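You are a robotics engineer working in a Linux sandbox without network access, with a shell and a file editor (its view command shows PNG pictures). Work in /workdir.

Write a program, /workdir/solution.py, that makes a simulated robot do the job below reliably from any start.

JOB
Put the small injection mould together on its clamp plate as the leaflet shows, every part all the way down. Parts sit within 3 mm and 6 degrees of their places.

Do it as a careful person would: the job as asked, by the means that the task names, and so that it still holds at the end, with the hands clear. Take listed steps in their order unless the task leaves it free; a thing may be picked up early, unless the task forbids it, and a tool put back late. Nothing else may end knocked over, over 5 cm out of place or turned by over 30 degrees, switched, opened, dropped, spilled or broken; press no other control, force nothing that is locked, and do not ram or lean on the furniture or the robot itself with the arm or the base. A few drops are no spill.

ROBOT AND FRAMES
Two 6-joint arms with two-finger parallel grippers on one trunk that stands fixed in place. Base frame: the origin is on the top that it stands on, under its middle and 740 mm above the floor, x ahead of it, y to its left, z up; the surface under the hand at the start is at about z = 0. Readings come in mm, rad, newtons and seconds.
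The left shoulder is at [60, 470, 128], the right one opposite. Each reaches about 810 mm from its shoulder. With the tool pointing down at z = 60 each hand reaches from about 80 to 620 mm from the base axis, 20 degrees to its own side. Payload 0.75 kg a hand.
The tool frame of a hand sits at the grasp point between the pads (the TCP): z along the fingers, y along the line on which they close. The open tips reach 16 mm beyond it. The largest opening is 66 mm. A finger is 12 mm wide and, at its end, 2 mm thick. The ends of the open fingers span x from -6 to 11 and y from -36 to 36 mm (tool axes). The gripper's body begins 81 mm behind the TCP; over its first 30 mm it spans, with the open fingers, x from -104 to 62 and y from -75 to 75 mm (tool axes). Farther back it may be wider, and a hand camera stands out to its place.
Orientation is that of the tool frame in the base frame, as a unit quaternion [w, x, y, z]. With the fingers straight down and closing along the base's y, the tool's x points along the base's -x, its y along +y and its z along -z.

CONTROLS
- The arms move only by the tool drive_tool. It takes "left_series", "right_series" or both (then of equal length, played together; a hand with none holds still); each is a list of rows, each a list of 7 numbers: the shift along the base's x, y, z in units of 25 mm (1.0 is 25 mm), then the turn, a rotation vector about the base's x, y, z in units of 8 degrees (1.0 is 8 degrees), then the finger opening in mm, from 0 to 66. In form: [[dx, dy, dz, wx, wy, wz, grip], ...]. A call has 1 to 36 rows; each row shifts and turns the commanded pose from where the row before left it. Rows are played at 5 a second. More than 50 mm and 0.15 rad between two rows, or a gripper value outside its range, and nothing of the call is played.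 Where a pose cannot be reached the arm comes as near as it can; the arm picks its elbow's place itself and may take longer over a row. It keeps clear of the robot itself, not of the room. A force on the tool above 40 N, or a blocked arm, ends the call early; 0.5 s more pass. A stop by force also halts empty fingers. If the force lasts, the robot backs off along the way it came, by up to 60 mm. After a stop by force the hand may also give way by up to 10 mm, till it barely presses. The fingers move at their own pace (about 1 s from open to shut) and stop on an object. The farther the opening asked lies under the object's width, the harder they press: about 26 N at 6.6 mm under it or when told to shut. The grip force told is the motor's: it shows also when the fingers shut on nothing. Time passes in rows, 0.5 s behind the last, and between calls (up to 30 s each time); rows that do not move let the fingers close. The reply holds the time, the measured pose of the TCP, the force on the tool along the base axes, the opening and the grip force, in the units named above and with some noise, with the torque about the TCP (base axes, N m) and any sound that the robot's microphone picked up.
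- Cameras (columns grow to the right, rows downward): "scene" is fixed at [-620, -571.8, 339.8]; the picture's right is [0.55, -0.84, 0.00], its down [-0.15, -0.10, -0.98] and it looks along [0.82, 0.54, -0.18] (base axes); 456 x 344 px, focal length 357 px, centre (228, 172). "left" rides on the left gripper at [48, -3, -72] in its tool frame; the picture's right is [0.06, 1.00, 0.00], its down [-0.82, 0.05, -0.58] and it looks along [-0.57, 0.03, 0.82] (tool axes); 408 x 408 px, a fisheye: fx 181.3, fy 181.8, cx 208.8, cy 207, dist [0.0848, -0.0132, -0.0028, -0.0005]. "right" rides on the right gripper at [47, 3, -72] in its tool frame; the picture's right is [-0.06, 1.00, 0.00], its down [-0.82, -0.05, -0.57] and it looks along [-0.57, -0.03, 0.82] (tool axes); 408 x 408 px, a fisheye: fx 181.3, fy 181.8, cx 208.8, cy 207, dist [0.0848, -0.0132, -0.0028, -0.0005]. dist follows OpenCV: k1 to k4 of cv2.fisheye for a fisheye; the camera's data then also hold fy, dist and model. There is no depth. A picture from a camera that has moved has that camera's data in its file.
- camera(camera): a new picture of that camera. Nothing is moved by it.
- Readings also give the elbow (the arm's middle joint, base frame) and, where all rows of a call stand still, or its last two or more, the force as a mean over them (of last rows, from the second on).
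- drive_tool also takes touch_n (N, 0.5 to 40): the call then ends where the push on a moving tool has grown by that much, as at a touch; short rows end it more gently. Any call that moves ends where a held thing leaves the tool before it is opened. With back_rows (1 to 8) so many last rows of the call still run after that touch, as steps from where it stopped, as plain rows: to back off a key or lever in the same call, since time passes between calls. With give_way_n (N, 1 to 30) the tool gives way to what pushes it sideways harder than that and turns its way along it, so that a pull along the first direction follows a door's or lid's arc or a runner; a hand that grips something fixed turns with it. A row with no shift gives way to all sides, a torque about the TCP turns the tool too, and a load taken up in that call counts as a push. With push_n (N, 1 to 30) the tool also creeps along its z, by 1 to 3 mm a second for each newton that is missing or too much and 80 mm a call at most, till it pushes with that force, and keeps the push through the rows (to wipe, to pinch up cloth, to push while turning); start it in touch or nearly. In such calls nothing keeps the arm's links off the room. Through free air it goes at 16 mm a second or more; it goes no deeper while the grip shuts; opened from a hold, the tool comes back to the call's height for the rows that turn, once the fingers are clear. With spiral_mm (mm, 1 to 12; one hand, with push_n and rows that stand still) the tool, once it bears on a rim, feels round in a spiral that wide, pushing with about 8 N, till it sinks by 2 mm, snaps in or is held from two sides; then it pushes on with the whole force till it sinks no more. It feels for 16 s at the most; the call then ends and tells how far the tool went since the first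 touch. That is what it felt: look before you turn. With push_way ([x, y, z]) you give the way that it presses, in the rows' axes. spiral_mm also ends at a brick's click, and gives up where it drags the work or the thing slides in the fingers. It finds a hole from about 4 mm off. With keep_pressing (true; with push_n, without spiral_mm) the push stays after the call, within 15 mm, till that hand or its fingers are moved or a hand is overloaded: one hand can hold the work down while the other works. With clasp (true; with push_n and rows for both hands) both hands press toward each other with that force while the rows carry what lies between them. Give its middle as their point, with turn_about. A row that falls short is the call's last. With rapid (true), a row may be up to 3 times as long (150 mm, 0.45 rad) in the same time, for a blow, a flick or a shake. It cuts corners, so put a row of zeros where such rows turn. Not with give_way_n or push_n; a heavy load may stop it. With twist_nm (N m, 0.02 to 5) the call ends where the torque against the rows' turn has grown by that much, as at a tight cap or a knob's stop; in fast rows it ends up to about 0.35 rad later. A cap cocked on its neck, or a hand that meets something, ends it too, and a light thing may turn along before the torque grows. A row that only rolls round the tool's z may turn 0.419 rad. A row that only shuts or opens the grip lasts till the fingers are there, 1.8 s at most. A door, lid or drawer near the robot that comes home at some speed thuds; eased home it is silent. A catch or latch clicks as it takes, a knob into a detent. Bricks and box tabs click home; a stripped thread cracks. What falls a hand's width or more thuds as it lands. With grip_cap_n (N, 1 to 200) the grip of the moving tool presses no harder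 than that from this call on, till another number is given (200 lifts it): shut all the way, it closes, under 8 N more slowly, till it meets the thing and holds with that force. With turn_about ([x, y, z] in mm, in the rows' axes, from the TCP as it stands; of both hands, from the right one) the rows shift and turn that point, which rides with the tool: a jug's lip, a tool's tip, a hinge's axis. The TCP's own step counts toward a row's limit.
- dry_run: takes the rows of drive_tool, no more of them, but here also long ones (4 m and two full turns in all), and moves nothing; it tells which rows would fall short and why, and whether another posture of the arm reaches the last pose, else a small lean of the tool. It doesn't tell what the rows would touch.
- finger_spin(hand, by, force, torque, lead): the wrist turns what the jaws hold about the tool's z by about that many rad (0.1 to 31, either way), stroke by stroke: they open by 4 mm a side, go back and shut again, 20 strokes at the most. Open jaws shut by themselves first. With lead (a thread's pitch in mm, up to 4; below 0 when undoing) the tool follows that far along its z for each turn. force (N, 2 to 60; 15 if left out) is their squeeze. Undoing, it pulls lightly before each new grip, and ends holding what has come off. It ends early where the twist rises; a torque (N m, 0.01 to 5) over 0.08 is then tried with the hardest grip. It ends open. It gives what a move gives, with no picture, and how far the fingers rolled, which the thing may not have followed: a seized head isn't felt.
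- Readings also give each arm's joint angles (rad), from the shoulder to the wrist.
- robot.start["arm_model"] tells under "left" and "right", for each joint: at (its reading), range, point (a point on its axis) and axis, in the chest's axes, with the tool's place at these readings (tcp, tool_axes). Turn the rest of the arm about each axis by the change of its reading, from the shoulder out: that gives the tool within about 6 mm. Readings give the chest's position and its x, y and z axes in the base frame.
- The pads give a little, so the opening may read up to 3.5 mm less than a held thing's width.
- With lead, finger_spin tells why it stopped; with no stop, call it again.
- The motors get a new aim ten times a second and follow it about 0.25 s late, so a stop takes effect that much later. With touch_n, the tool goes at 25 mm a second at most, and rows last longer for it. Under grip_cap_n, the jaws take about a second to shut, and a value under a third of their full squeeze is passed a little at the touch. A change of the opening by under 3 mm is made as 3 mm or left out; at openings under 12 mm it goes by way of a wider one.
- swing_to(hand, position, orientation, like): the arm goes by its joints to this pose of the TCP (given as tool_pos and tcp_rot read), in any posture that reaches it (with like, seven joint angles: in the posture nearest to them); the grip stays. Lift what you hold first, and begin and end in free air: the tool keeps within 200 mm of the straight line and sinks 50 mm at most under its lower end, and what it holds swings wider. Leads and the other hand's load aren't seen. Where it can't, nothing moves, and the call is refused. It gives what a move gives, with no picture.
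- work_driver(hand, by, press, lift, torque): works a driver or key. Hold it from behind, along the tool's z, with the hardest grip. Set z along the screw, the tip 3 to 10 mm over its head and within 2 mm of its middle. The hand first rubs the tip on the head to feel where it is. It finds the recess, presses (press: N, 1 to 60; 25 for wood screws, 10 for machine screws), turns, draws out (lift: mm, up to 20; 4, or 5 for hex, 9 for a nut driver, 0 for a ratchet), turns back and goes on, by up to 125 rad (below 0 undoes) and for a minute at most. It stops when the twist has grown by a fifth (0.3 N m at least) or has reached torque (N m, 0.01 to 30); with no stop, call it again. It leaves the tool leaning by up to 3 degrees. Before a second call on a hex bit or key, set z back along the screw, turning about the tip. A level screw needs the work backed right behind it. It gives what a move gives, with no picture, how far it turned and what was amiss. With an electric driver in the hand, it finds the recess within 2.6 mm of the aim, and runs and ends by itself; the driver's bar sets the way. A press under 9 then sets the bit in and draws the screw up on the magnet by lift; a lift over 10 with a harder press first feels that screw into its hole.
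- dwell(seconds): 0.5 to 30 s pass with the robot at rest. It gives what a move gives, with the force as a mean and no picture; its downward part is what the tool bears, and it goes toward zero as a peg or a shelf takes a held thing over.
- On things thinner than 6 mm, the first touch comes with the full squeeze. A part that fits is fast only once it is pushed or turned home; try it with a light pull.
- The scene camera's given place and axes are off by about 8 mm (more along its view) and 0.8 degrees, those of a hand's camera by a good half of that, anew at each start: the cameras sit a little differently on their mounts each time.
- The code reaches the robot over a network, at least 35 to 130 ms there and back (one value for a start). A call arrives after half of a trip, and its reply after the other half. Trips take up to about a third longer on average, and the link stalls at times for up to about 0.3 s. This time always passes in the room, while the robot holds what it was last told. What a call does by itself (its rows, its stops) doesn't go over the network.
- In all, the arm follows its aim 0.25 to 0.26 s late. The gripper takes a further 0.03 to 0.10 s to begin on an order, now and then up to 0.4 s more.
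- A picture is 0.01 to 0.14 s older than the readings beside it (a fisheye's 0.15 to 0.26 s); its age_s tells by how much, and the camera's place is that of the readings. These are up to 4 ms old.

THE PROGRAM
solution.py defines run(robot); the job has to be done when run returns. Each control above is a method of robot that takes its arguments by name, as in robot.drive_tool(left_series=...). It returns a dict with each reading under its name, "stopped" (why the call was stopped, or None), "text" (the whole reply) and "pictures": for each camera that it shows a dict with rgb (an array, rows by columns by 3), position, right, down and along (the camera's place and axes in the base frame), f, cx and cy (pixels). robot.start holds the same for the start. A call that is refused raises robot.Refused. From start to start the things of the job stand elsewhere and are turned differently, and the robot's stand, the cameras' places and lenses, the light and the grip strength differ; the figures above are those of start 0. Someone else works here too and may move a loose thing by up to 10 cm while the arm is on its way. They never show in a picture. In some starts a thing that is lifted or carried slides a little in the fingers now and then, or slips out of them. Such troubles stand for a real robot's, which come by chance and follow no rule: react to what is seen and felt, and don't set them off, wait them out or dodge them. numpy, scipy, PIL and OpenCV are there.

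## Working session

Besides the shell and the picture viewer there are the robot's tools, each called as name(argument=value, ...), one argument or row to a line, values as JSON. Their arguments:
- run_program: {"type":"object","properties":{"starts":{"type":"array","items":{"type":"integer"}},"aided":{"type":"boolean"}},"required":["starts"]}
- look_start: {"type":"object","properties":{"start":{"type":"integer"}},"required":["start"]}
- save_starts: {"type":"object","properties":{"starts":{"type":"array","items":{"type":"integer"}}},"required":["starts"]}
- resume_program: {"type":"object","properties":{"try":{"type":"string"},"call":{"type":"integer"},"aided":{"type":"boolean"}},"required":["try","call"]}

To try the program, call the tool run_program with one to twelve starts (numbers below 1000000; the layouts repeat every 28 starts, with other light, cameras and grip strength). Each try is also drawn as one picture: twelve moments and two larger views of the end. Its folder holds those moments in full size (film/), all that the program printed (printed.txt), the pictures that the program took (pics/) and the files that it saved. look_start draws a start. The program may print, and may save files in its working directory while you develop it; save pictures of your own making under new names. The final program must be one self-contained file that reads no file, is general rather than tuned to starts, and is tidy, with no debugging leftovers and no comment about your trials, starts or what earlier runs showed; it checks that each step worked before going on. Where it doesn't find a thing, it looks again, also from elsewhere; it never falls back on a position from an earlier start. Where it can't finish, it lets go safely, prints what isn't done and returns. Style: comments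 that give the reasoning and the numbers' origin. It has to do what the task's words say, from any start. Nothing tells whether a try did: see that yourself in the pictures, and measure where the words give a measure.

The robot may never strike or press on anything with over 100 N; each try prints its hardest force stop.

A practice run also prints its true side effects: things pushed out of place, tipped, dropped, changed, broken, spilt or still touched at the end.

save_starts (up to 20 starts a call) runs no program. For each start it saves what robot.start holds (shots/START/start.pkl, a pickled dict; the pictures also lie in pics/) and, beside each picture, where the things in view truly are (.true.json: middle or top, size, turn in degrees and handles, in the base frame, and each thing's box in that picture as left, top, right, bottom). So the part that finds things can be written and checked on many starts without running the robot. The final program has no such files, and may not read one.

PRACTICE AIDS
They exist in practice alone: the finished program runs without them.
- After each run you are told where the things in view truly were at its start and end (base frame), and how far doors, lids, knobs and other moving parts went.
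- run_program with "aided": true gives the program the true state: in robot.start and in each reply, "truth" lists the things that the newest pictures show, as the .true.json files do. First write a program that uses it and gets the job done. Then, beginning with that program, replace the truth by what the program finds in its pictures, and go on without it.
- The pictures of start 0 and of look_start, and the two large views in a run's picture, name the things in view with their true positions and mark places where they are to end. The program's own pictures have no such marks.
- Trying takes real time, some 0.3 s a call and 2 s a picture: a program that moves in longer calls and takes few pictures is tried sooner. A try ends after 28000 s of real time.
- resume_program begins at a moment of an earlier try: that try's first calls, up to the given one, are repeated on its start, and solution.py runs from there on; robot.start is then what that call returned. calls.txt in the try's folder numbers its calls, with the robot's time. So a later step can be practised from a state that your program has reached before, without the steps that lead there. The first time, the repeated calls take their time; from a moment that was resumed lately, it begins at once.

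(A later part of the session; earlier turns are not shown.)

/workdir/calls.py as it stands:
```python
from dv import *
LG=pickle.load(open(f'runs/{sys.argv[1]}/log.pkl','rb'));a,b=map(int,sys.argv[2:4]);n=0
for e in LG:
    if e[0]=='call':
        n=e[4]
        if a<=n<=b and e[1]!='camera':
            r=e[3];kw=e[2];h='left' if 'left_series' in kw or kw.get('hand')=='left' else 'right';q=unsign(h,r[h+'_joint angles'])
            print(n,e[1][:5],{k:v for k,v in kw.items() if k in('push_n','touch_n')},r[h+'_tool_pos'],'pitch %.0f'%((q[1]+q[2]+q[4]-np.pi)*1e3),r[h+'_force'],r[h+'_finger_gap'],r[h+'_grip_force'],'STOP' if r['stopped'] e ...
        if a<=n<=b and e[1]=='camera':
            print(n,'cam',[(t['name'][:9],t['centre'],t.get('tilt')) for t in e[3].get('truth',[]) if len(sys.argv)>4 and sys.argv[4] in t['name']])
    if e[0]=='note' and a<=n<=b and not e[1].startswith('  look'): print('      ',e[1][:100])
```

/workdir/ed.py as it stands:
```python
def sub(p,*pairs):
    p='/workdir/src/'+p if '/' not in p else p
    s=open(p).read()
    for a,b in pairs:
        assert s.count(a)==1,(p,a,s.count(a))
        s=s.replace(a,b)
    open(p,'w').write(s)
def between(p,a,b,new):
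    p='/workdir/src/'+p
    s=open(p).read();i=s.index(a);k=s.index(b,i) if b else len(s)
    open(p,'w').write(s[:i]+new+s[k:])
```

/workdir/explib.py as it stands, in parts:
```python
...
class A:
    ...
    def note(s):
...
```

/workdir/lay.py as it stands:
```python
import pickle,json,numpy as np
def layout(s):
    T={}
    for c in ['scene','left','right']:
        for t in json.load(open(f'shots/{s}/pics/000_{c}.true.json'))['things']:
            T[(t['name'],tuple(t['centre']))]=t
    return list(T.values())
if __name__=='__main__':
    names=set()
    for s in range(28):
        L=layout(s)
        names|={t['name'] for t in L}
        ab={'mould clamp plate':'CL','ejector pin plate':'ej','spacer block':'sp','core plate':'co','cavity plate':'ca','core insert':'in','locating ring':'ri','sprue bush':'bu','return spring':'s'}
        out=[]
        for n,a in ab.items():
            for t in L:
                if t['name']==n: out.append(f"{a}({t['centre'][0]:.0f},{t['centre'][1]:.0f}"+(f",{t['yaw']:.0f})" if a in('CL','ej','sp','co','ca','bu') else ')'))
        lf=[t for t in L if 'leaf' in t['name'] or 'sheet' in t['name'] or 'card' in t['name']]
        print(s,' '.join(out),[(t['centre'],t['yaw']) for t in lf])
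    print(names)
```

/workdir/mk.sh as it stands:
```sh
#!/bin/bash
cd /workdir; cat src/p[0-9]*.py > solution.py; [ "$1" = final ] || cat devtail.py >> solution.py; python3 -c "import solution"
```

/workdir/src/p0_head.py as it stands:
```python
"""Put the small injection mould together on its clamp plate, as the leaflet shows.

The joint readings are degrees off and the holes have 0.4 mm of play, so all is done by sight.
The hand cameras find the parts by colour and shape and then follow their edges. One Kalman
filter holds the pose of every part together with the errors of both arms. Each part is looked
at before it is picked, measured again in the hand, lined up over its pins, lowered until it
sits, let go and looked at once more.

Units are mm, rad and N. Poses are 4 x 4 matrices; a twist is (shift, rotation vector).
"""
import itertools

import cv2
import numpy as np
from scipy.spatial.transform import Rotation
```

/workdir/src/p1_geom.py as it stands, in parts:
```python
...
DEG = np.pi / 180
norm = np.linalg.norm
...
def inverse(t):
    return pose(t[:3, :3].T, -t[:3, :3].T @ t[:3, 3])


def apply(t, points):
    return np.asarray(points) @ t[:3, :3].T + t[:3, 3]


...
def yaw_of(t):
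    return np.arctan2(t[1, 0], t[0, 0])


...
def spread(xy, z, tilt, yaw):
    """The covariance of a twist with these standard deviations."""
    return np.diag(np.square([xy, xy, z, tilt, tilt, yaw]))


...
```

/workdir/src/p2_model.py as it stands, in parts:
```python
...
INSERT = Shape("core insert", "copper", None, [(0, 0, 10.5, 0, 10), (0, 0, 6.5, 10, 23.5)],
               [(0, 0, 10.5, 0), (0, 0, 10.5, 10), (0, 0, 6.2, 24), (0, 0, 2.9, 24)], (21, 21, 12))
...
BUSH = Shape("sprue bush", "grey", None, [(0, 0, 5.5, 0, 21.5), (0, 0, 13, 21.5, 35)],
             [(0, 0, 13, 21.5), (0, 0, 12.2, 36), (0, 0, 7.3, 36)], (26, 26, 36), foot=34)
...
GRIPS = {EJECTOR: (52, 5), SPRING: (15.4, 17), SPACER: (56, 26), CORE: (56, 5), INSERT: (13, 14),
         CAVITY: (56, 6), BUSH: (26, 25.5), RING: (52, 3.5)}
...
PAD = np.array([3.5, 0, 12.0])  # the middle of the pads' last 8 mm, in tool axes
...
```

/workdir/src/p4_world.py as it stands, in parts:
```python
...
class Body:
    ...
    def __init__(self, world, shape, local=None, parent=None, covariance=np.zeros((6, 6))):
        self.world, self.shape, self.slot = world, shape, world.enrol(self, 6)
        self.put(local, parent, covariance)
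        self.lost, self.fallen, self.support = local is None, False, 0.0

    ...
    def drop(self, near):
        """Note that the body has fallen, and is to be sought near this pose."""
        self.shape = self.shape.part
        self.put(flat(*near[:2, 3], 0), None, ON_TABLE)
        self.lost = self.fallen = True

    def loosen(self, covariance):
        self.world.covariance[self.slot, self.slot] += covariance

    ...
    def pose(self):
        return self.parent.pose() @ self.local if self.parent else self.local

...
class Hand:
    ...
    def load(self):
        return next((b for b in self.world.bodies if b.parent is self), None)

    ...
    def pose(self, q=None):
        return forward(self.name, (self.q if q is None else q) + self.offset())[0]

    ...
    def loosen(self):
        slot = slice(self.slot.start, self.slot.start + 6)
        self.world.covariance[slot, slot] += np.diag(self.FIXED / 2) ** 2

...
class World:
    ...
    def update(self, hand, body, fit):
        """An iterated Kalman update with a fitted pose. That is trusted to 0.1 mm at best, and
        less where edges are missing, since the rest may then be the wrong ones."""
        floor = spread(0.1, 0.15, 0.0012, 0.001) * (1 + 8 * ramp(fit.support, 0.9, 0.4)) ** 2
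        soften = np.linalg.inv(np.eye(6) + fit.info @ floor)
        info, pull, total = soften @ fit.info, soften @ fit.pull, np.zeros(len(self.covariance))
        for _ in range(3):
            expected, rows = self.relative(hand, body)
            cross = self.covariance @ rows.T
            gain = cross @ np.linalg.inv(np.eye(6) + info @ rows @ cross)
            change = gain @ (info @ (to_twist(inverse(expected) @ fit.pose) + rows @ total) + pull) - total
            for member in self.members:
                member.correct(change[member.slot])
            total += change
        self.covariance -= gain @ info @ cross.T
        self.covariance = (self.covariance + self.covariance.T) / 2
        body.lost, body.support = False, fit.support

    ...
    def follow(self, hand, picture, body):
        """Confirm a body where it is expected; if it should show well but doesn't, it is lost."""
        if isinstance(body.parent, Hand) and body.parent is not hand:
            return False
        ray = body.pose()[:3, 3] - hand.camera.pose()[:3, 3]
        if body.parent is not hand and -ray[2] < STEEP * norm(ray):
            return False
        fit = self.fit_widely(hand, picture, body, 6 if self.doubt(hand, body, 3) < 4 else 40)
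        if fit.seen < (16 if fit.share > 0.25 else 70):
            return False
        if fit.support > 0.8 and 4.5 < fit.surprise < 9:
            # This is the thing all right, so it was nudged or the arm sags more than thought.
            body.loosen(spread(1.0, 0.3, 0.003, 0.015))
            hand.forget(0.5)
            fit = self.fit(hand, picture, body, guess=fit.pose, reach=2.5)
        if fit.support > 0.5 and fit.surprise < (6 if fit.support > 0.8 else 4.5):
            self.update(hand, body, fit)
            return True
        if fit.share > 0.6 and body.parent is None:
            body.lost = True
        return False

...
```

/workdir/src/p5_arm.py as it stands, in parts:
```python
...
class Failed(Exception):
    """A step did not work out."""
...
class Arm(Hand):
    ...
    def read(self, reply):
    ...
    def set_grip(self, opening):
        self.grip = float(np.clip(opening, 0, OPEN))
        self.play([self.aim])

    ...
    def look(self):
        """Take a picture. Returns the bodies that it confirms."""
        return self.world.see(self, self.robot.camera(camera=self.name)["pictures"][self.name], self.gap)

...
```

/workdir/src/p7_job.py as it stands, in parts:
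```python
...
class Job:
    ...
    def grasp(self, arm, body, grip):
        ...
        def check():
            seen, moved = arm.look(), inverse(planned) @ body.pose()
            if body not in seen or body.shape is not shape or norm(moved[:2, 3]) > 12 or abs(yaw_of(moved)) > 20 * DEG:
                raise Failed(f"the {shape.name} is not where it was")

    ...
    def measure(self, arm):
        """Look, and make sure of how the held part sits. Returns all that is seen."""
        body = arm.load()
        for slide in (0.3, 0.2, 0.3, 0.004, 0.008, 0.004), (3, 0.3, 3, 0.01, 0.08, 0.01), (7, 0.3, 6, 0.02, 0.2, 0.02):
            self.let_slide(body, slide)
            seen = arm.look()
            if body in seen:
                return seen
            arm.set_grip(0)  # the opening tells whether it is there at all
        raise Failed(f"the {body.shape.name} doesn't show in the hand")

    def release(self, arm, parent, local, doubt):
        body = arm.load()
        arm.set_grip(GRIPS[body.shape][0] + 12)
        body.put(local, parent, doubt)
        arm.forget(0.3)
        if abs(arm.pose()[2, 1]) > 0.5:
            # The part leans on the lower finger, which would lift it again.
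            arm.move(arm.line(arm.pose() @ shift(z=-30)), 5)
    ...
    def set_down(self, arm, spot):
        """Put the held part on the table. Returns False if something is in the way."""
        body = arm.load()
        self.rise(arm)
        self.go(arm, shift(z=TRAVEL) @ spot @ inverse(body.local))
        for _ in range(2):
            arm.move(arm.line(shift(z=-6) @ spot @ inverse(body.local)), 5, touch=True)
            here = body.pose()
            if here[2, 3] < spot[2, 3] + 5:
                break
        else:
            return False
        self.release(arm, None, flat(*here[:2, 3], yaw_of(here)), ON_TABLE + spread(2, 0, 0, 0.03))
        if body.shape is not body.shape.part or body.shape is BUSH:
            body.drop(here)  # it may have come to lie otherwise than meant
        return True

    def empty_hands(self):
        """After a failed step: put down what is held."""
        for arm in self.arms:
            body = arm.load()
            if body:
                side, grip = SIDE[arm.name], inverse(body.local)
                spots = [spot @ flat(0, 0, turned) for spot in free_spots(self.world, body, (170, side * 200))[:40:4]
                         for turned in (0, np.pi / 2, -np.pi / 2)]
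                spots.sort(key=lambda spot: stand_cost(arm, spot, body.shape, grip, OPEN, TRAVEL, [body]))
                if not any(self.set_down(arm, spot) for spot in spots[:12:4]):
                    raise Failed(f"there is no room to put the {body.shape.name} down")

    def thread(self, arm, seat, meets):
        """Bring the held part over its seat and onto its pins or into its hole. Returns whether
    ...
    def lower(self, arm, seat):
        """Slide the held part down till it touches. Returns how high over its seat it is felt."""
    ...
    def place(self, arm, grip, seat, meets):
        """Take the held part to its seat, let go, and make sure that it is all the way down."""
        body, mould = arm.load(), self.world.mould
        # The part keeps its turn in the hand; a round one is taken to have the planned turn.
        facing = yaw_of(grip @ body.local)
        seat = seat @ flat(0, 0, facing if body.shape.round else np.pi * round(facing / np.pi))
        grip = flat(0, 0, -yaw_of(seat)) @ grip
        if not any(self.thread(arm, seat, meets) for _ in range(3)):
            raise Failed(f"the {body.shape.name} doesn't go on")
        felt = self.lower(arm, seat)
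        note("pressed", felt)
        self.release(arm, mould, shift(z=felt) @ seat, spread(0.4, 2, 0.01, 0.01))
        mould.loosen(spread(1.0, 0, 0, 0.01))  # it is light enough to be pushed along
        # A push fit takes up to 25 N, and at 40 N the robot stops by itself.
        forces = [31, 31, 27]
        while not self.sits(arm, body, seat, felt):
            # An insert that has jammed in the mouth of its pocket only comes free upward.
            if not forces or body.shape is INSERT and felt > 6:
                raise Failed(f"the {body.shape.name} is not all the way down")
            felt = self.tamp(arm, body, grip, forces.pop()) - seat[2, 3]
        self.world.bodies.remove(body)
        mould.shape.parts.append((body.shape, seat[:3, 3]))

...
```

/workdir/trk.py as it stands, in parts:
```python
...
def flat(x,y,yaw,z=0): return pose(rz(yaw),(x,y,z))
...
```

View /workdir/runs/026_start207/film.png

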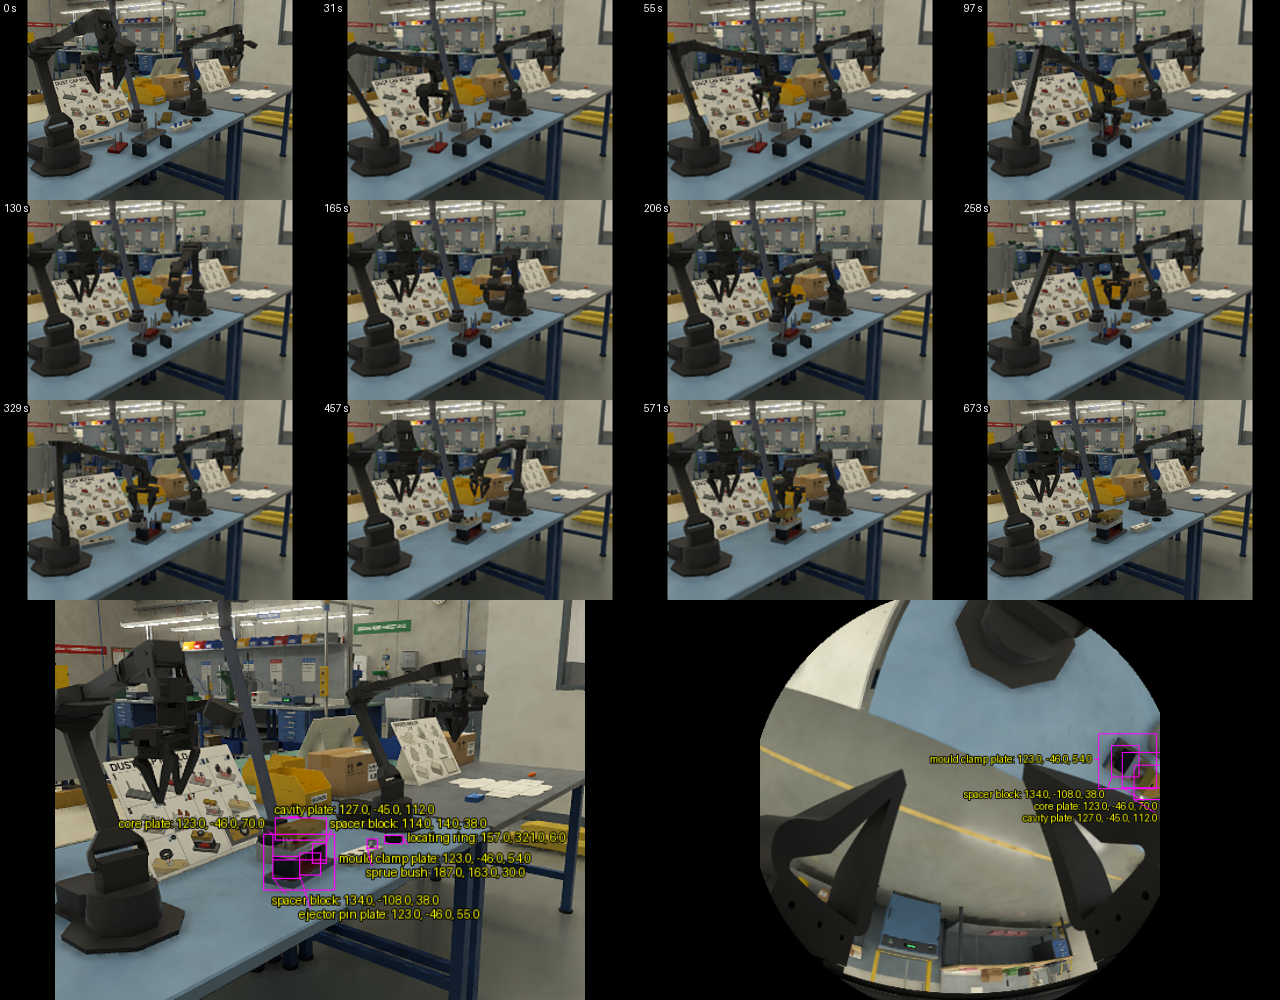

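```bash
cd /workdir && cat > an18.py <<'E'
import glob,re,sys,numpy as np
num=lambda s:np.array([float(x) for x in re.findall(r'-?\d+\.?\d*',s)])
for run in sorted(sum([glob.glob(f'runs/{p}*') for p in sys.argv[1:]],[])):
    try: T=open(run+'/notes.txt').read().split('\n')
    except: continue
    last=None
    for l in T:
        if l.startswith('PLAN'): part=' '.join(l.split()[1:3]);last=None;k=0
        if l.startswith('  look'): n=l.split()[1]
        if l.startswith('engaged'): last='x'
        if 'left the tool' in l or 'slipped' in l and l.startswith('FAILED'): print(run[5:],part,l[:40])
        if l.startswith('    held') and not isinstance(last,str):
            v=num(l);k+=1
            if last is None:
                if abs(v[3:6]).max()>3.5: print(run[5:],n,part,'first',v)
            elif abs(v-last)[:3].max()>3 or abs(v-last)[3:6].max()>3: print(run[5:],n,part,k,last[:6],'->',v)
            last=v
E
python3 an18.py 018 019 020 021 022 026 | cut -c1-170
```

```text
018_start3 core plate ODD 176 stopped in row 7 (left hand): th
019_start57 cavity plate ODD 326 stopped in row 12 (left hand): t
019_start60 345 cavity plate 3 [ 1.38  0.   23.21  0.   -0.    0.  ] -> [-5.480e+00  2.000e-02  2.042e+01  6.000e-01 -3.022e+01  5.700e-01
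  5.590e+01]
019_start61 139 spacer block 3 [ 1.253e+01 -3.000e-02  4.154e+01  8.000e-02  1.700e-01 -3.000e-02] -> [1.375e+01 1.000e-02 4.657e+01 4.000e-02 3.000e-02 1.000e-02 5.600e+
019_start65 167 core plate 4 [ 3.010e+00  1.200e-01  1.944e+01 -2.400e-01  7.000e-02 -1.000e-02] -> [ 3.11  0.09 24.56 -0.12  0.5   0.15 55.8 ]
019_start69 225 core insert first [-1.11 -0.13 30.23  0.22 -3.95  0.04 11.4 ]
019_start72 55 return spring 2 [13.31  0.   31.97 -0.   -0.    0.  ] -> [ 9.220e+00  2.100e-01  3.586e+01  6.000e-02 -7.650e+00 -2.000e-02
  1.380e+01]
022_start101 83 return spring first [ 2.280e+00 -1.500e-01  3.532e+01  6.800e-01 -4.220e+00 -2.000e-02
  1.470e+01]
022_start102 304 sprue bush first [ 2.58  0.62 42.29 -1.53  3.57  0.   25.  ]
022_start103 53 return spring 2 [ 9.43  0.   32.37  0.    0.   -0.  ] -> [ 5.3  -0.29 35.2  -0.52 -1.49  0.15 14.1 ]
022_start107 137 spacer block 3 [ 4.93 -0.35 42.05  0.33  0.16  0.16] -> [ 4.24 -0.22 48.47  0.1  -1.52  0.36 56.  ]
022_start107 169 core plate 3 [ 2.58  0.05 21.14 -0.16  0.03  0.09] -> [ 2.710e+00 -5.000e-02  2.708e+01  7.000e-02  5.600e-01  2.800e-01
  5.560e+01]
022_start107 265 cavity plate 3 [ 2.25  0.13 20.93 -0.2  -0.28  0.16] -> [ 2.55  0.19 27.03 -0.48  1.07  0.09 56.  ]
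026_start197 79 return spring first [ 3.180e+00 -1.000e-01  3.417e+01  1.900e-01 -4.000e+00 -3.000e-02
  1.390e+01]
026_start198 80 return spring first [ 2.120e+00 -3.000e-02  3.213e+01  5.900e-01 -4.370e+00  1.000e-02
  1.370e+01]
026_start198 199 core insert 4 [ 3.330e+00  4.000e-02  3.147e+01 -2.900e-01 -8.900e-01 -1.000e-02] -> [  0.66  -0.03  27.15  -0.19 -16.21  -0.04  10.9 ]
026_start198 230 core insert first [-5.60e-01 -2.10e-01  3.36e+01 -1.80e-01 -3.53e+00  3.00e-02  1.17e+01]
026_start201 54 return spring first [ 8.58  0.31 35.81 -0.31 -4.13  0.12 13.6 ]
026_start201 88 return spring first [ 1.02 -0.12 33.43  0.08 -4.09 -0.   13.6 ]
026_start204 53 return spring first [ 3.46 -0.47 34.22  1.21 -4.55 -0.16 13.8 ]
026_start205 265 cavity plate 4 [ 2.95  0.03 21.44 -0.12  0.28  0.1 ] -> [ 3.190e+00  3.000e-02  2.703e+01 -1.800e-01  1.200e+00  2.400e-01
  5.590e+01]
026_start206 29 ejector pin 3 [9.530e+00 3.000e-02 1.913e+01 3.000e-02 0.000e+00 1.000e-02] -> [ 8.94  0.07 25.6  -0.09 -3.78  0.26 51.9 ]
026_start206 115 spacer block 3 [ 3.050e+00 -0.000e+00  4.171e+01  1.300e-01 -3.000e-02  4.000e-02] -> [ 2.88  0.16 46.6  -0.09 -0.37 -0.29 55.9 ]
026_start206 core insert ODD 225 stopped in row 11 (right hand): 
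026_start206 core insert FAILED the core insert has slipped from 
026_start206 278 cavity plate first [ 3.79  0.11 24.24 -0.07 -3.74 -0.12 55.9 ]
026_start207 ejector pin ODD 22 stopped in row 7 (right hand): th
026_start207 ejector pin FAILED the ejector pin plate has slipped
026_start207 270 cavity plate 3 [ 2.44  0.08 21.95  0.16  0.16  0.06] -> [ 3.41  0.15 35.07 -0.13  3.2   0.24 55.8 ]
026_start207 cavity plate ODD 343 stopped in row 6 (left hand): th
026_start207 cavity plate FAILED the cavity plate has slipped from
```

```bash
cd /workdir && python3 sm.py 026 | sed 's/ | cost.*//' | grep -v "^ | cost" | grep -E "^==|FAILED|eT|RELAY|SLIP|!" | cut -c1-210 | head -60; ls runs/*/log.pkl | tr '\n' ' '
```

```text
== 026_start196
ejecpi l0 pk(-1,-1,1) V73[14,0] m0.5/6 e2 eT-6 l-0.0 p-0.0 v(0.3,0.2,-0.4;0.1;80)
corepl l0 | FAILED the core plate is not where it was
sprubu r0 pk(0,-1,0) V77 m0.5/7 e-5 l4.8 p5.0 p82.5 !309F p80.5 v(0.0,0.3,-2.2;2.0;94)
== 026_start197
retusp l8 pk(0,-1,0) V89 m0.3/7 e-2 eT-13 l0.8 p0.8 v(0.0,-0.1,4.7;2.2;80) v(0.1,-0.3,5.4;2.3;93) p35.2 p32.1 v(-0.6,-0.5,1.5;1.7;95)
spacbl r0 | FAILED the spacer block is not where it was
sprubu l0 pk(-1,-0,0) V77 m0.3/8 e-4 eT-7 l13.5 p5.0 p86.2 !328F p81.4 v(0.2,-0.1,1.3;2.1;74)
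== 026_start198
corein l0 pk(1,0,1) V78 m0.5/12 e5 eT-14 l9.8 !215F p6.5 | FAILED the core insert is not all the way down
corein l8 pk(1,-0,1) V92 m0.4/5 e-7 l8.8 !287F p0.3 v(0.0,-0.1,-0.0;0.7;79)
sprubu l0 pk(-1,1,0) V81 m0.5/7 e-4 eT-8 l4.2 p5.0 p81.3 p80.9 v(0.0,0.2,-1.9;2.0;94)
== 026_start199
ejecpi l0 | FAILED the ejector pin plate is not where it was
sprubu r0 pk(-2,0,1) V79 m1.1/7 e-5 l7.3 p5.0 p85.6 !318F p81.8 v(-0.1,-0.1,-1.5;1.6;81)
== 026_start200
spacbl r0 pk(-1,0,-1) V66[-13,-0] m0.9/4 e-3 eT-8 l-0.1 p-0.1 v(-0.3,0.0,0.8;0.1;70)
cavipl l0 pk(-1,2,1) | FAILED the cavity plate doesn't show in the hand
== 026_start201
retusp l16 pk(0,-2,1) V77 m0.9/8 e-2 eT-9 l-1.4 p-1.4 v(0.1,0.1,0.6;1.9;97)
corein r8 | FAILED the core insert is not where it was
sprubu r8 pk(-1,0,1) V74 m0.5/9 e-4 eT-9 l11.6 p5.0 p82.7 p81.3 v(0.1,-0.0,0.5;0.9;77)
== 026_start202
retusp r8 pk(-2,0,1) V87 m0.5/6 e-4 eT-12 l-1.8 p-1.8 v(-0.2,-0.1,2.9;1.7;97)
sprubu r0 pk(-0,-1,1) V76 m0.3/8 e-4 eT-8 l6.6 p5.0 p81.4 p80.8 v(0.1,0.2,-2.1;1.9;98)
== 026_start203
retusp r16 pk(-1,2,-0) V84 m0.1/6 e-3 eT-13 l-1.4 p-1.4 v(0.2,-0.2,2.6;1.9;97)
== 026_start204
corein r8 pk(-1,-1,-1) V87 m0.5/8 e-9 l9.4 !201F p2.9 v(-0.0,-0.1,-1.2;0.5;77)
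sprubu r8 pk(1,1,-0) V82 m0.3/8 e-2 eT-8 l13.1 p5.0 p86.7 !309F p81.9 v(-0.1,0.1,-1.8;1.7;97)
== 026_start205
ejecpi l0 pk(-1,1,1) V53[4,0] m0.2/2 e-3 eT-7 l0.9 p0.9 v(-0.1,0.2,-0.4;0.1;88)
sprubu r0 pk(-0,1,0) V88 m0.2/9 e-6 l1.9 p6.9 p84.6 !301F p81.7 v(-0.1,-0.1,-2.5;1.5;76)
== 026_start206
corein r0 pk(1,2,1) !225SLIP | FAILED the core insert has slipped from the fingers
sprubu r0 pk(-0,-2,1) V77 m1.4/7 e-4 eT-7 l1.6 p6.6 p87.3 !326F p80.8 v(-0.1,0.1,-2.4;2.1;88)
== 026_start207
ejecpi r0 pk(0,0,-0) !22SLIP | FAILED the ejector pin plate has slipped from the fingers
retusp l16 pk(-1,0,0) V82 m1.0/5 e-3 eT-13 l-1.5 p-1.5 v(-0.2,0.2,3.1;2.0;96)
cavipl l0 pk(1,1,0) V66[15,0] m0.3/12 e-4 eT-6 l19.5 p18.8 p103.0 !295F p103.2 p102.9 !304F p104.1 p102.9 !311F p103.5 | FAILED the cavity plate is not all the way down
cavipl l0 | FAILED the cavity plate is not where it was
cavipl l0 | FAILED the cavity plate is not where it was
cavipl l0 | FAILED the cavity plate is not where it was
cavipl l0 | FAILED the cavity plate is not where it was
cavipl l0 | FAILED the cavity plate is not where it was
cavipl l0 | FAILED the cavity plate is not where it was
cavipl l0 | FAILED the cavity plate is not where it was
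cavipl l0 | FAILED the cavity plate is not where it was
cavipl l0 | FAILED the cavity plate is not where it was
cavipl l0 | FAILED the cavity plate is not where it was
cavipl l0 pk(0,-0,-1) !343SLIP | FAILED the cavity plate has slipped from the fingers
runs/005_start0/log.pkl runs/006_start0/log.pkl runs/007_start0/log.pkl runs/008_start18/log.pkl runs/009_start28/log.pkl runs/009_start29/log.pkl runs/009_start30/log.pkl runs/009_start31/log.pkl runs/009_start32/log.pkl runs/009_start33/log.pkl runs/009_start34/log.pkl runs/009_start35/log.pkl runs/009_start36/log.pkl runs/009_start37/log.pkl runs/009_start38/log.pkl runs/009_start39/log.pkl runs/010_start2/log.pkl runs/013_start12/log.pkl runs/013_start2/log.pkl runs/013_start3/log.pkl runs/013_start6/log.pkl runs/018_start12/log.pkl runs/024_start100/log.pkl runs/024_start102/log.pkl runs/024_start107/log.pkl runs/024_start110/log.pkl runs/025_start102/log.pkl 
```

```bash
cd /workdir && python3 sm.py 018 019 020 021 022 026 | grep -E "^(ejec|spac|corepl|cavi|loca)" | sed 's/ | cost.*//' | grep -E " p[-0-9.]+ .*p[-0-9.]+| l([3-9]|[0-9][0-9])" | cut -c1-170; awk '/PLAN cavity/{c++} c==1||c==2' runs/026_start200/notes.txt | cut -c1-160 | head -24; awk '/PLAN cavity/{c++} c==1' runs/019_start60/notes.txt | cut -c1-160 | head -22
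```

```text
spacbl l24RELAY pk(0,-1,0)
spacbl l8 pk(-1,-0,0) V65 m0.2/6 e-7 lT0.8 v(0.1,0.0,0.3;0.1;82)
spacbl l8 pk(-1,0,-0) V74 m0.1/3 e-9 lT1.4 v(-0.1,0.1,0.4;0.2;76)
spacbl l16 pk(-1,-1,1) V58[0,-30] m0.3/5 e-8 lT1.2 v(-0.1,-0.0,0.1;0.2;74)
spacbl l32 pk(-0,0,1) V61[-4,-60] m0.4/4 e-11 lT1.6 v(-0.2,-0.0,0.3;0.2;90)
cavipl r0 pk(1,-2,1) V53[-16,30] m0.1/4 e-8 lT7.7 lT5.0 lT1.9 v(-0.0,-0.5,5.0;0.1;76) v(0.0,-0.0,5.2;0.1;95) p85.2 p83.1 v(-0.2,0.2,1.2;0.1;92)
spacbl l8 pk(-0,1,1) V85 m0.4/4 e-4 e-9 lT0.3 v(-0.1,0.0,0.3;0.1;88)
PLAN cavity plate 0.00 left  pitch 0.00 at [ 34.67 287.05  -0.01] posture -1 to None clamp [164.19  13.22]
  look 254 l capl:0.98/1.1 lori:0.88/1.4
  look 256 l capl:0.98/0.8
pick off [-0.79  1.89  1.15  0.79  0.49 -0.04]
  look 262 l capl?:0.18/2.0 lori:0.90/1.3
    held [ 4.26  0.   22.87] [ 0. -0.  0.] gap 55.90
  look 264 l capl?:0.23/2.7 lori:0.92/0.7
    held [ 4.26  0.   22.87] [ 0. -0.  0.] gap 55.90
  look 266 l capl?:0.27/4.0 lori:0.82/0.8
    held [ 4.26  0.   22.87] [ 0. -0.  0.] gap 55.90
FAILED the cavity plate doesn't show in the hand
cost 1.81 [np.float64(1.8), inf]
PLAN cavity plate 0.00 left  pitch 0.00 at [140.24 240.76   0.  ] posture -1 to None clamp [163.99  13.3 ]
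  look 276 l capl:0.98/0.7 pabl:0.95/0.7 lori:0.85/1.0
  look 278 l capl:0.99/0.9 lori:0.88/0.7
pick off [ 0.65  0.43 -0.56 -0.02  0.2  -0.23]
  look 284 l capl:0.88/0.3 lori:0.82/0.6
    held [ 2.84  0.01 21.15] [0.06 0.36 0.23] gap 55.90
vantage 0.56 [ 17.12 -59.7 ]
  look 286 l capl:0.87/0.4 clpl:0.86/2.2
    held [ 2.79  0.05 21.17] [0.19 0.3  0.18] gap 55.90
  look 289 l capl:0.97/0.6
    held [ 2.78  0.06 21.05] [0.19 0.47 0.06] gap 55.90
miss 0.38 height 3.46
PLAN cavity plate 0.00 left  pitch 0.00 at [ 34.09 287.94] clamp [163.87  10.11]
  look 334 l capl:0.99/1.3 lori:0.96/0.7
  look 336 l capl:0.99/0.7
pick off [ 1.99  1.97  1.22  0.59  0.06 -0.3 ]
  look 343 l capl?:0.03/4.2 lori:0.93/1.0
    held [ 1.38  0.   23.21] [ 0. -0.  0.] gap 55.90
  look 344 l capl?:0.95/6.3 lori:0.93/0.7
    held [ 1.38  0.   23.21] [ 0. -0.  0.] gap 55.90
  look 345 l capl:0.95/2.5 lori:0.90/0.3
    held [-5.48  0.02 20.42] [  0.6  -30.22   0.57] gap 55.90
vantage 0.64 [ 16.71 -59.93]
  look 347 l capl:0.96/0.3 clpl:0.89/1.2 spbu:0.71/1.6
    held [-5.46 -0.   20.27] [  0.6  -30.18   0.6 ] gap 55.90
  look 355 l capl:0.99/0.7 pabl:0.92/1.8
    held [-5.58 -0.01 20.24] [  0.51 -30.04   0.47] gap 55.90
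miss 0.29 height 6.80
engaged True -15.13
lowered False 0.16
  look 363 l clpl:0.89/1.4 capl:0.74/3.0 pabl:0.93/1.4 spbu:0.79/0.8
verify [ 0.09 -0.65  0.66 -0.01  0.03 -0.4 ] 0.74
PLAN sprue bush 0.00 left  pitch 0.00 at [290.41 243.17] clamp [163.53  10.29]
  look 365 l pabl:0.85/2.3 lori:0.88/1.7 spbu:0.83/2.1Traceback (most recent call last):
  File "/workdir/sm.py", line 6, in <module>
    for l in open(run+'/notes.txt'):
             ~~~~^^^^^^^^^^^^^^^^^^
FileNotFoundError: [Errno 2] No such file or directory: 'runs/020_start57/notes.txt'
```

```bash
cd /workdir && python3 - <<'E'
from ed import *
sub('src/p4_world.py',
('self.lost, self.fallen, self.support = local is None, False, 0.0','self.lost, self.fallen, self.missed, self.support = local is None, False, False, 0.0'))
sub('src/p7_job.py',
('''            seen, moved = arm.look(), inverse(planned) @ body.pose()
            if body not in seen or body.shape is not shape or norm(moved[:2, 3]) > 12 or abs(yaw_of(moved)) > 20 * DEG:
''','''            missed, moved = body not in arm.look(), inverse(planned) @ body.pose()
            if missed and body.missed:
                body.drop(planned)  # twice in a row: it no longer stands as it did
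            body.missed = missed
            if missed or body.shape is not shape or norm(moved[:2, 3]) > 12 or abs(yaw_of(moved)) > 20 * DEG:
'''),
('''            if body in seen:
                return seen
            arm.set_grip(0)  # the opening tells whether it is there at all
        raise Failed(f"the {body.shape.name} doesn't show in the hand")
''','''            if body in seen:
                break
            arm.set_grip(0)  # the opening tells whether it is there at all
        else:
            raise Failed(f"the {body.shape.name} doesn't show in the hand")
        # Held by its top 5 mm, a part tilts at the first touch, so it is put down and taken anew.
        # Only the bush can't stand on the table. A slide under 4.5 mm may be an error of sight.
        tips = apply(inverse(body.local), PAD + 4 * Z)[2]
        if tips > max(GRIPS[body.shape][1] + 4.5, (body.shape.box or [body.shape.height])[-1] - 5) and body.shape is not BUSH:
            raise Failed(f"the {body.shape.name} has slid to the fingertips")
        return seen
'''),
('''                if not any(self.set_down(arm, spot) for spot in spots[:12:4]):
                    raise Failed(f"there is no room to put the {body.shape.name} down")
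''','''                for spot in spots[:12:4]:
                    with contextlib.suppress(Failed):
                        self.set_down(arm, spot)
                    if not arm.load():
                        break
                else:
                    raise Failed(f"there is no room to put the {body.shape.name} down")
'''),
('''        """Put the held part on the table. Returns False if something is in the way."""''','''        """Put the held part on the table."""'''),
('''        else:
            return False
        self.release(arm, None, flat(''','''        else:
            raise Failed(f"something is in the way of the {body.shape.name}")
        self.release(arm, None, flat('''),
('''            body.drop(here)  # it may have come to lie otherwise than meant
        return True
''','''            body.drop(here)  # it may have come to lie otherwise than meant
'''),
('''        if not any(self.thread(arm, seat, meets) for _ in range(3)):
            raise Failed(f"the {body.shape.name} doesn't go on")
        felt = self.lower(arm, seat)
        note("pressed", felt)
''','''        for _ in range(3):
            if self.thread(arm, seat, meets):
                felt = self.lower(arm, seat)
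                # A plate that stops this high has missed one of its pins; pressing would wedge it.
                if felt < 6 or body.shape.round:
                    break
        else:
            raise Failed(f"the {body.shape.name} doesn't go on")
        note("pressed", felt)
'''),
('''            if not forces or body.shape is INSERT and felt > 6:
''','''            if not forces or body.shape is INSERT and felt > 6:
                body.loosen(spread(1.5, 2, 0.04, 0.03))
'''))
sub('src/p0_head.py',('import itertools','import contextlib\nimport itertools'))
E
sed -i "s/    for l in open(run+'\/notes.txt'):/    for l in (open(run+'\/notes.txt') if glob.glob(run+'\/notes.txt') else []):/" sm.py
./mk.sh
```

```text
(no output)
```

run_program(
  starts=[200,207],
  aided=true,
)

```text
start 200: the program ran to its end; ended at 805 s after 369 calls; force stops 0; side effects: none; picture: runs/027_start200/film.png
truly, at the start (base frame, mm): mould clamp plate middle [170.0, 7.0, 54.0], turned 52.0 degrees; spacer block middle [312.0, -38.0, 22.0], turned 89.0 degrees; spacer block middle [254.0, -190.0, 22.0], turned 104.0 degrees; ejector pin plate middle [165.0, -246.0, 39.0], turned 72.0 degrees; return spring middle [287.0, 159.0, 31.0], turned 81.0 degrees; return spring middle [293.0, 197.0, 31.0], turned 81.0 degrees; core plate middle [31.0, -223.0, 10.0], turned 82.0 degrees; core insert middle [142.0, 139.0, 12.0], turned 83.0 degrees; core insert middle [211.0, 140.0, 12.0], turned 95.0 degrees; cavity plate middle [45.0, 286.0, 11.0], turned 115.0 degrees; sprue bush middle [299.0, 238.0, 30.0], turned 81.0 degrees; locating ring middle [213.0, 376.0, 6.0], turned 100.0 degrees; parts block middle [294.0, 201.0, 13.0], turned 81.0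 degrees
truly, at the end (base frame, mm): mould clamp plate middle [168.0, 9.0, 54.0], turned 52.0 degrees; spacer block middle [131.0, -39.0, 38.0], turned 53.0 degrees; spacer block middle [206.0, 59.0, 38.0], turned 52.0 degrees; ejector pin plate middle [168.0, 9.0, 55.0], turned 52.0 degrees; return spring middle [192.0, 39.0, 45.0], turned 44.0 degrees; return spring middle [145.0, -20.0, 45.0], turned 45.0 degrees; core plate middle [168.0, 10.0, 70.0], turned 52.0 degrees; cavity plate middle [168.0, 10.0, 91.0], turned 52.0 degrees; sprue bush middle [168.0, 10.0, 98.0], turned 87.0 degrees; locating ring middle [168.0, 10.0, 108.0], turned 93.0 degrees; parts block middle [294.0, 200.0, 13.0], turned 82.0 degrees

start 207: the program ran to its end; ended at 836 s after 403 calls; force stops 0; side effects: none; picture: runs/027_start207/film.png
truly, at the start (base frame, mm): mould clamp plate middle [128.0, -56.0, 54.0], turned 101.0 degrees; spacer block middle [257.0, -97.0, 22.0], turned 72.0 degrees; spacer block middle [230.0, -235.0, 22.0], turned 95.0 degrees; ejector pin plate middle [117.0, -246.0, 39.0], turned 113.0 degrees; return spring middle [179.0, 84.0, 31.0], turned 84.0 degrees; return spring middle [183.0, 121.0, 31.0], turned 84.0 degrees; core plate middle [4.0, -269.0, 10.0], turned 71.0 degrees; core insert middle [43.0, 119.0, 12.0], turned 54.0 degrees; core insert middle [166.0, 242.0, 12.0], turned 69.0 degrees; cavity plate middle [9.0, 233.0, 11.0], turned 122.0 degrees; sprue bush middle [187.0, 163.0, 30.0], turned 84.0 degrees; locating ring middle [157.0, 321.0, 6.0], turned 122.0 degrees
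truly, at the end (base frame, mm): mould clamp plate middle [127.0, -52.0, 54.0], turned 101.0 degrees; spacer block middle [138.0, -113.0, 38.0], turned 101.0 degrees; spacer block middle [115.0, 9.0, 38.0], turned 101.0 degrees; ejector pin plate middle [127.0, -52.0, 55.0], turned 101.0 degrees; core plate middle [127.0, -52.0, 70.0], turned 101.0 degrees; cavity plate middle [127.0, -52.0, 91.0], turned 101.0 degrees; sprue bush middle [127.0, -51.0, 98.0], turned 91.0 degrees; locating ring middle [127.0, -51.0, 108.0], turned 109.0 degrees
```

```bash
cd /workdir && python3 sm.py 027 | sed 's/ | cost.*//' | grep -E "^==|cavi|FAILED" | cut -c1-200; python3 an18.py 027 | cut -c1-150; n=$(awk '/PLAN cavity/{getline; print $2; exit}' runs/027_start200/notes.txt); python3 calls.py 027_start200 $n $((n+20)) cavity | cut -c1-150; cat ov.py | head -20
```

```text
== 027_start200
retusp l0 | FAILED the return spring is not where it was
corein l0 | FAILED the core insert is not where it was
corein l0 | FAILED the core insert is not where it was
cavipl l0 pk(-0,-1,-0) | FAILED the cavity plate doesn't show in the hand
cavipl l0 pk(-1,-1,0) V54[17,-60] m1.7/4 e-7 l0.8 p0.8 v(-0.2,-0.1,1.2;0.0;70)
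== 027_start207
retusp l0 pk(-1,-0,0) !48SLIP | FAILED the return spring has slipped from the fingers
cavipl l0 | FAILED the cavity plate is not where it was
cavipl l0 pk(-1,1,1) V67[15,-0] m0.2/3 e-8 l0.8 p0.8 v(-0.2,0.0,0.9;0.0;77)
locari l0 pk(-0,1,-0) !351SLIP | FAILED the locating ring has slipped from the fingers
locari l0 pk(1,-0,1) !369SLIP | FAILED the locating ring has slipped from the fingers
027_start207 return spring ODD 48 stopped in row 7 (left hand): the
027_start207 return spring FAILED the return spring has slipped fro
027_start207 187 core plate 3 [ 3.59 -0.04 21.51 -0.3  -0.12  0.28] -> [ 3.660e+00 -3.000e-02  2.598e+01 -4.200e-01  4.000e-02  2.800e-01
  5.580e+01]
027_start207 locating ring ODD 351 stopped in row 7 (left hand): th
027_start207 locating ring FAILED the locating ring has slipped fro
027_start207 locating ring ODD 369 stopped in row 8 (left hand): th
027_start207 locating ring FAILED the locating ring has slipped fro
258 cam [('cavity pl', [45.0, 286.0, 11.0], 0)]
259 drive {} [23.4, 272.0, 69.7] pitch -79 [-1.5, -0.1, 3.9] 65.9 0.0 
260 cam [('cavity pl', [45.0, 286.0, 11.0], 0)]
261 drive {} [24.3, 268.8, 49.2] pitch -115 [-0.9, 0.3, 2.8] 65.9 0.0 
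262 drive {} [25.2, 267.1, 33.0] pitch -114 [0.2, 0.5, 2.5] 65.9 0.1 
263 drive {'touch_n': 20} [26.4, 271.2, 24.6] pitch -73 [-0.3, 2.3, 0.2] 65.9 0.0 
       pick off [-0.14 -0.94 -0.11  0.17 -0.34  0.61]
264 drive {} [26.0, 271.2, 24.6] pitch -75 [-0.8, 1.2, 0.2] 55.9 30.9 
265 drive {} [21.9, 272.8, 155.9] pitch -60 [-1.3, -1.4, -8.6] 55.9 31.6 
266 cam [('cavity pl', [46.0, 286.0, 141.0], 31)]
           held [ 3.51  0.   21.8 ] [ 0. -0.  0.] gap 55.90
267 drive {} [21.9, 272.8, 155.9] pitch -60 [-0.7, -0.7, -7.5] 55.9 31.2 
268 cam [('cavity pl', [46.0, 286.0, 141.0], 31)]
           held [ 3.51  0.   21.8 ] [ 0. -0.  0.] gap 55.90
269 drive {} [21.9, 272.7, 155.9] pitch -60 [-1.1, -0.8, -8.0] 55.9 30.9 
270 cam [('cavity pl', [46.0, 286.0, 142.0], 31)]
           held [ 3.51  0.   21.8 ] [ 0. -0.  0.] gap 55.90
271 drive {} [21.9, 272.7, 155.9] pitch -60 [-0.7, -1.3, -7.5] 55.9 31.2 
       FAILED the cavity plate doesn't show in the hand
272 drive {} [133.8, 221.4, 157.2] pitch -67 [-1.5, 3.4, -6.0] 55.9 30.9 
273 drive {'touch_n': 20} [140.5, 221.0, 25.7] pitch -77 [1.0, -2.2, 6.1] 55.9 31.2 STOP
274 swing {} [140.7, 221.1, 25.8] pitch -75 [-1.4, 0.7, -3.1] 55.9 31.0 
275 drive {} [140.7, 221.0, 26.0] pitch -75 [-0.6, 2.9, -1.2] 65.7 0.0 
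276 drive {} [136.8, 219.3, 154.8] pitch -78 [0.0, -0.5, -4.3] 65.7 0.1 
277 drive {} [136.8, 219.3, 154.8] pitch -78 [0.0, -0.6, -4.0] 65.7 0.0 
       cost 1.82 [np.float64(1.8), inf]
       PLAN cavity plate 0.00 left  pitch 0.00 at [141.56 239.1    0.  ] posture -1 to None clamp [162.39  
278 drive {} [135.1, 220.1, 162.0] pitch -81 [-0.4, 0.8, -3.4] 65.7 0.1 
"""ov.py run n1 n2 ... [-s scale] [-b l,t,r,b] [-n (no overlay)] : overlays of the logged state on the logged pictures"""
from dv import *
import os
a=sys.argv[1:];sc=2;box=(64,20,344,260);nc=3;plain='-n' in a
if plain: a.remove('-n')
for o in ('-s','-b','-c'):
    if o in a:
        i=a.index(o);v=a[i+1];del a[i:i+2]
        if o=='-s': sc=float(v)
        elif o=='-c': nc=int(v)
        else: box=tuple(map(int,v.split(',')))
SH={s.name:s for s in (CLAMP,EJECTOR,SPRING,SPACER,CORE,INSERT,CAVITY,BUSH,RING,BLOCK)}
ims=[]
for x in a:
    if '_' in x:
        LG=pickle.load(open(f'runs/{x}/log.pkl','rb'));C={e[4]:e for e in LG if e[0]=='call'};S={e[1]:e for e in LG if e[0]=='state'};continue
    n=int(x);_,_,h,cam,mount,gap,bodies,_,npart=S[n];M=SH['clamp plate']=Mould();M.parts+=[(s,np.array([x0,0,z0])) for s,x0,z0,_ in STEPS[:npart-1]]
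    pic=Picture(C[n][3]['pictures'][h]);pic.mask_fingers(mount,gap)
    im=(255*(pic.rgb[:,:,::-1]/255)**.75)
    if not plain: im[~pic.free]=im[~pic.free]*.85+(0,0,25)
```

```bash
cd /workdir && python3 ov.py 027_start200 258 260 266 -b 0,0,408,408 -s 1.1 -n; python3 - <<'E'
import pickle
L=pickle.load(open('runs/027_start200/log.pkl','rb'))
for e in L:
    if e[0]=='call' and e[4] in (264,265): print(e[3]['left_joint angles'],e[3]['left_elbow'],e[3]['left_tcp_rot'])
    if e[0]=='call' and e[4] in (266,): print([(t['name'],t['centre'],t['size'],t['yaw'],t.get('foot_top_z')) for t in e[3]['truth']])
E
```

```text
[1.674, -0.291, 0.0, 2.634, 0.099, 0.724, 0.48] [63.0, 499.0, 432.0] [-0.013, 0.531, 0.846, -0.05]
[1.669, -0.55, 0.0, 2.323, 0.096, 1.309, 0.489] [70.1, 574.8, 414.9] [-0.026, 0.546, 0.836, -0.048]
[('mould clamp plate', [168.0, 9.0, 54.0], [190.0, 84.0, 107.0], 52.0, [0.0, 107.0]), ('spacer block', [131.0, -40.0, 38.0], [24.0, 56.0, 44.0], 53.0, [16.0, 60.0]), ('spacer block', [207.0, 58.0, 38.0], [24.0, 56.0, 44.0], 52.0, [16.0, 60.0]), ('ejector pin plate', [168.0, 9.0, 55.0], [94.0, 52.0, 78.0], 52.0, [16.0, 94.0]), ('return spring', [192.0, 38.0, 45.0], [16.0, 16.0, 30.0], 44.0, [30.0, 60.0]), ('return spring', [145.0, -21.0, 45.0], [16.0, 16.0, 30.0], 45.0, [30.0, 60.0]), ('core plate', [168.0, 9.0, 70.0], [150.0, 56.0, 20.0], 52.0, [60.0, 80.0]), ('core insert', [156.0, -7.0, 82.0], [21.0, 21.0, 24.0], 29.0, [70.0, 94.0]), ('core insert', [181.0, 25.0, 82.0], [21.0, 21.0, 24.0], 90.0, [70.0, 94.0]), ('cavity plate', [46.0, 286.0, 141.0], [150.0, 56.0, 22.0], 116.0, [93.0, 190.0]), ('sprue bush', [300.0, 237.0, 30.0], [26.0, 26.0, 36.0], 82.0, [12.0, 48.0]), ('locating ring', [213.0, 376.0, 6.0], [52.0, 52.0, 11.0], 100.0, [0.0, 11.0]), ('parts block',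 [294.0, 200.0, 13.0], [124.0, 40.0, 26.0], 82.0, [0.0, 26.0]), ('mould leaflet', [-174.0, 30.0, 133.0], [420.0, 193.0, 265.0], 92.0, [0.0, 265.0])]
```

View /workdir/v/a.png

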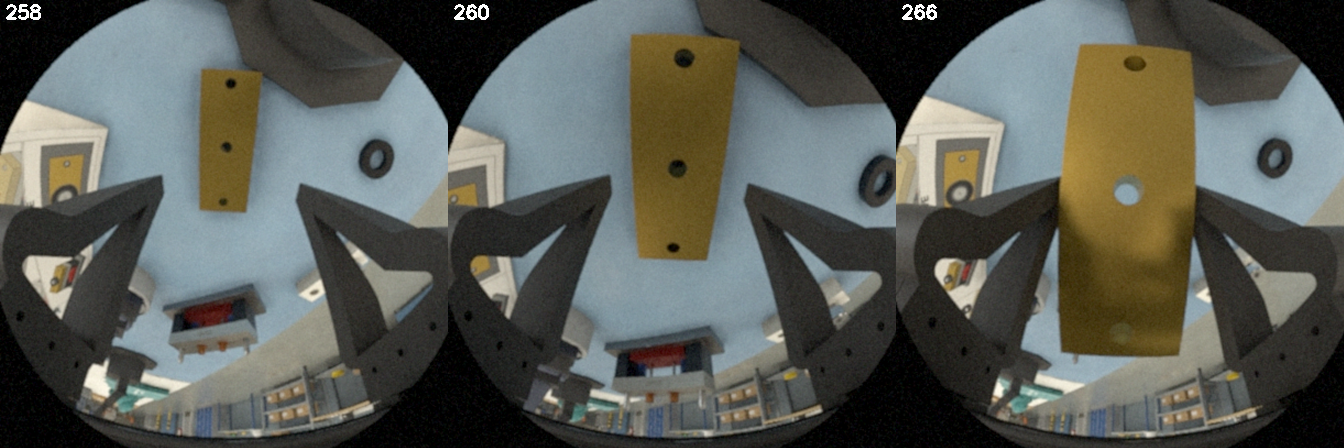

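```bash
cd /workdir && cat > an19.py <<'E'
import pickle,glob,numpy as np,json
from lay import layout
P={}
for f in sorted(glob.glob('runs/*/log.pkl')):
    s=int(f.split('start')[1].split('/')[0])%28
    if s in P: continue
    try: L=pickle.load(open(f,'rb'))
    except Exception as e: continue
    for e in L:
        r=e[3] if e[0]=='call' else e[1] if e[0]=='start' else {}
        for t in (r.get('truth') or []) if isinstance(r,dict) else []:
            if 'leaflet' in t['name']: P.setdefault(s,(t['centre'][:2],t['yaw']))
for s in range(28):
    L=layout(s)
    for t in L:
        if 'leaflet' in t['name']: P.setdefault(s,(t['centre'][:2],t['yaw']))
    near=[]
    for t in L:
        if t['name'] in('ejector pin plate','spacer block','core plate','cavity plate','locating ring'):
            a=np.radians(t['yaw']);R=np.array([[np.cos(a),-np.sin(a)],[np.sin(a),np.cos(a)]])
            g=np.array([(u,v) for u in np.linspace(-.5,.5,31) for v in np.linspace(-.5,.5,11)])*t['size'][:2]@R.T+t['centre'][:2]
            d=np.hypot(g[:,0]-60,abs(g[:,1])-470).min();p=np.hypot(*g.T).min()
            if d<125: near.append((t['name'][:6],'foot',round(d)))
            if p<65: near.append((t['name'][:6],'post',round(p)))
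    print(s,P.get(s),near)
E
python3 an19.py
```

```text
Traceback (most recent call last):
  File "/workdir/an19.py", line 10, in <module>
    r=e[3] if e[0]=='call' else e[1] if e[0]=='start' else {}
              ~^^^
KeyError: 0
```

```bash
cd /workdir && sed -i 's/    for e in L:/    for e in [e for e in L if isinstance(e,tuple) and len(e)>1 and (e[0]!="call" or len(e)>3)]:/' an19.py && python3 an19.py
```

```text
0 None []
1 None [('cavity', 'foot', 125)]
2 ([-212.0, -72.0], 89.0) []
3 ([456.0, 64.0], -85.0) []
4 ([-174.0, 30.0], 92.0) [('cavity', 'foot', 107)]
5 None []
6 ([458.0, 13.0], -92.0) []
7 ([458.0, 50.0], -89.0) []
8 ([469.0, 95.0], -95.0) []
9 ([412.0, -136.0], -104.0) [('locati', 'foot', 100)]
10 ([474.0, 24.0], -102.0) []
11 ([-204.0, -106.0], 96.0) []
12 ([-214.0, 40.0], 105.0) []
13 None []
14 None [('cavity', 'foot', 111)]
15 None []
16 ([460.0, 155.0], -95.0) []
17 ([430.0, 117.0], -93.0) []
18 ([469.0, -4.0], -100.0) []
19 ([471.0, 114.0], -103.0) []
20 ([450.0, 115.0], -91.0) [('ejecto', 'foot', 116)]
21 ([380.0, 116.0], -85.0) []
22 None [('core p', 'foot', 116)]
23 ([-214.0, 73.0], 78.0) []
24 None []
25 None [('core p', 'foot', 118), ('locati', 'foot', 121)]
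26 ([-213.0, 46.0], 79.0) []
27 ([475.0, -7.0], -93.0) []
```

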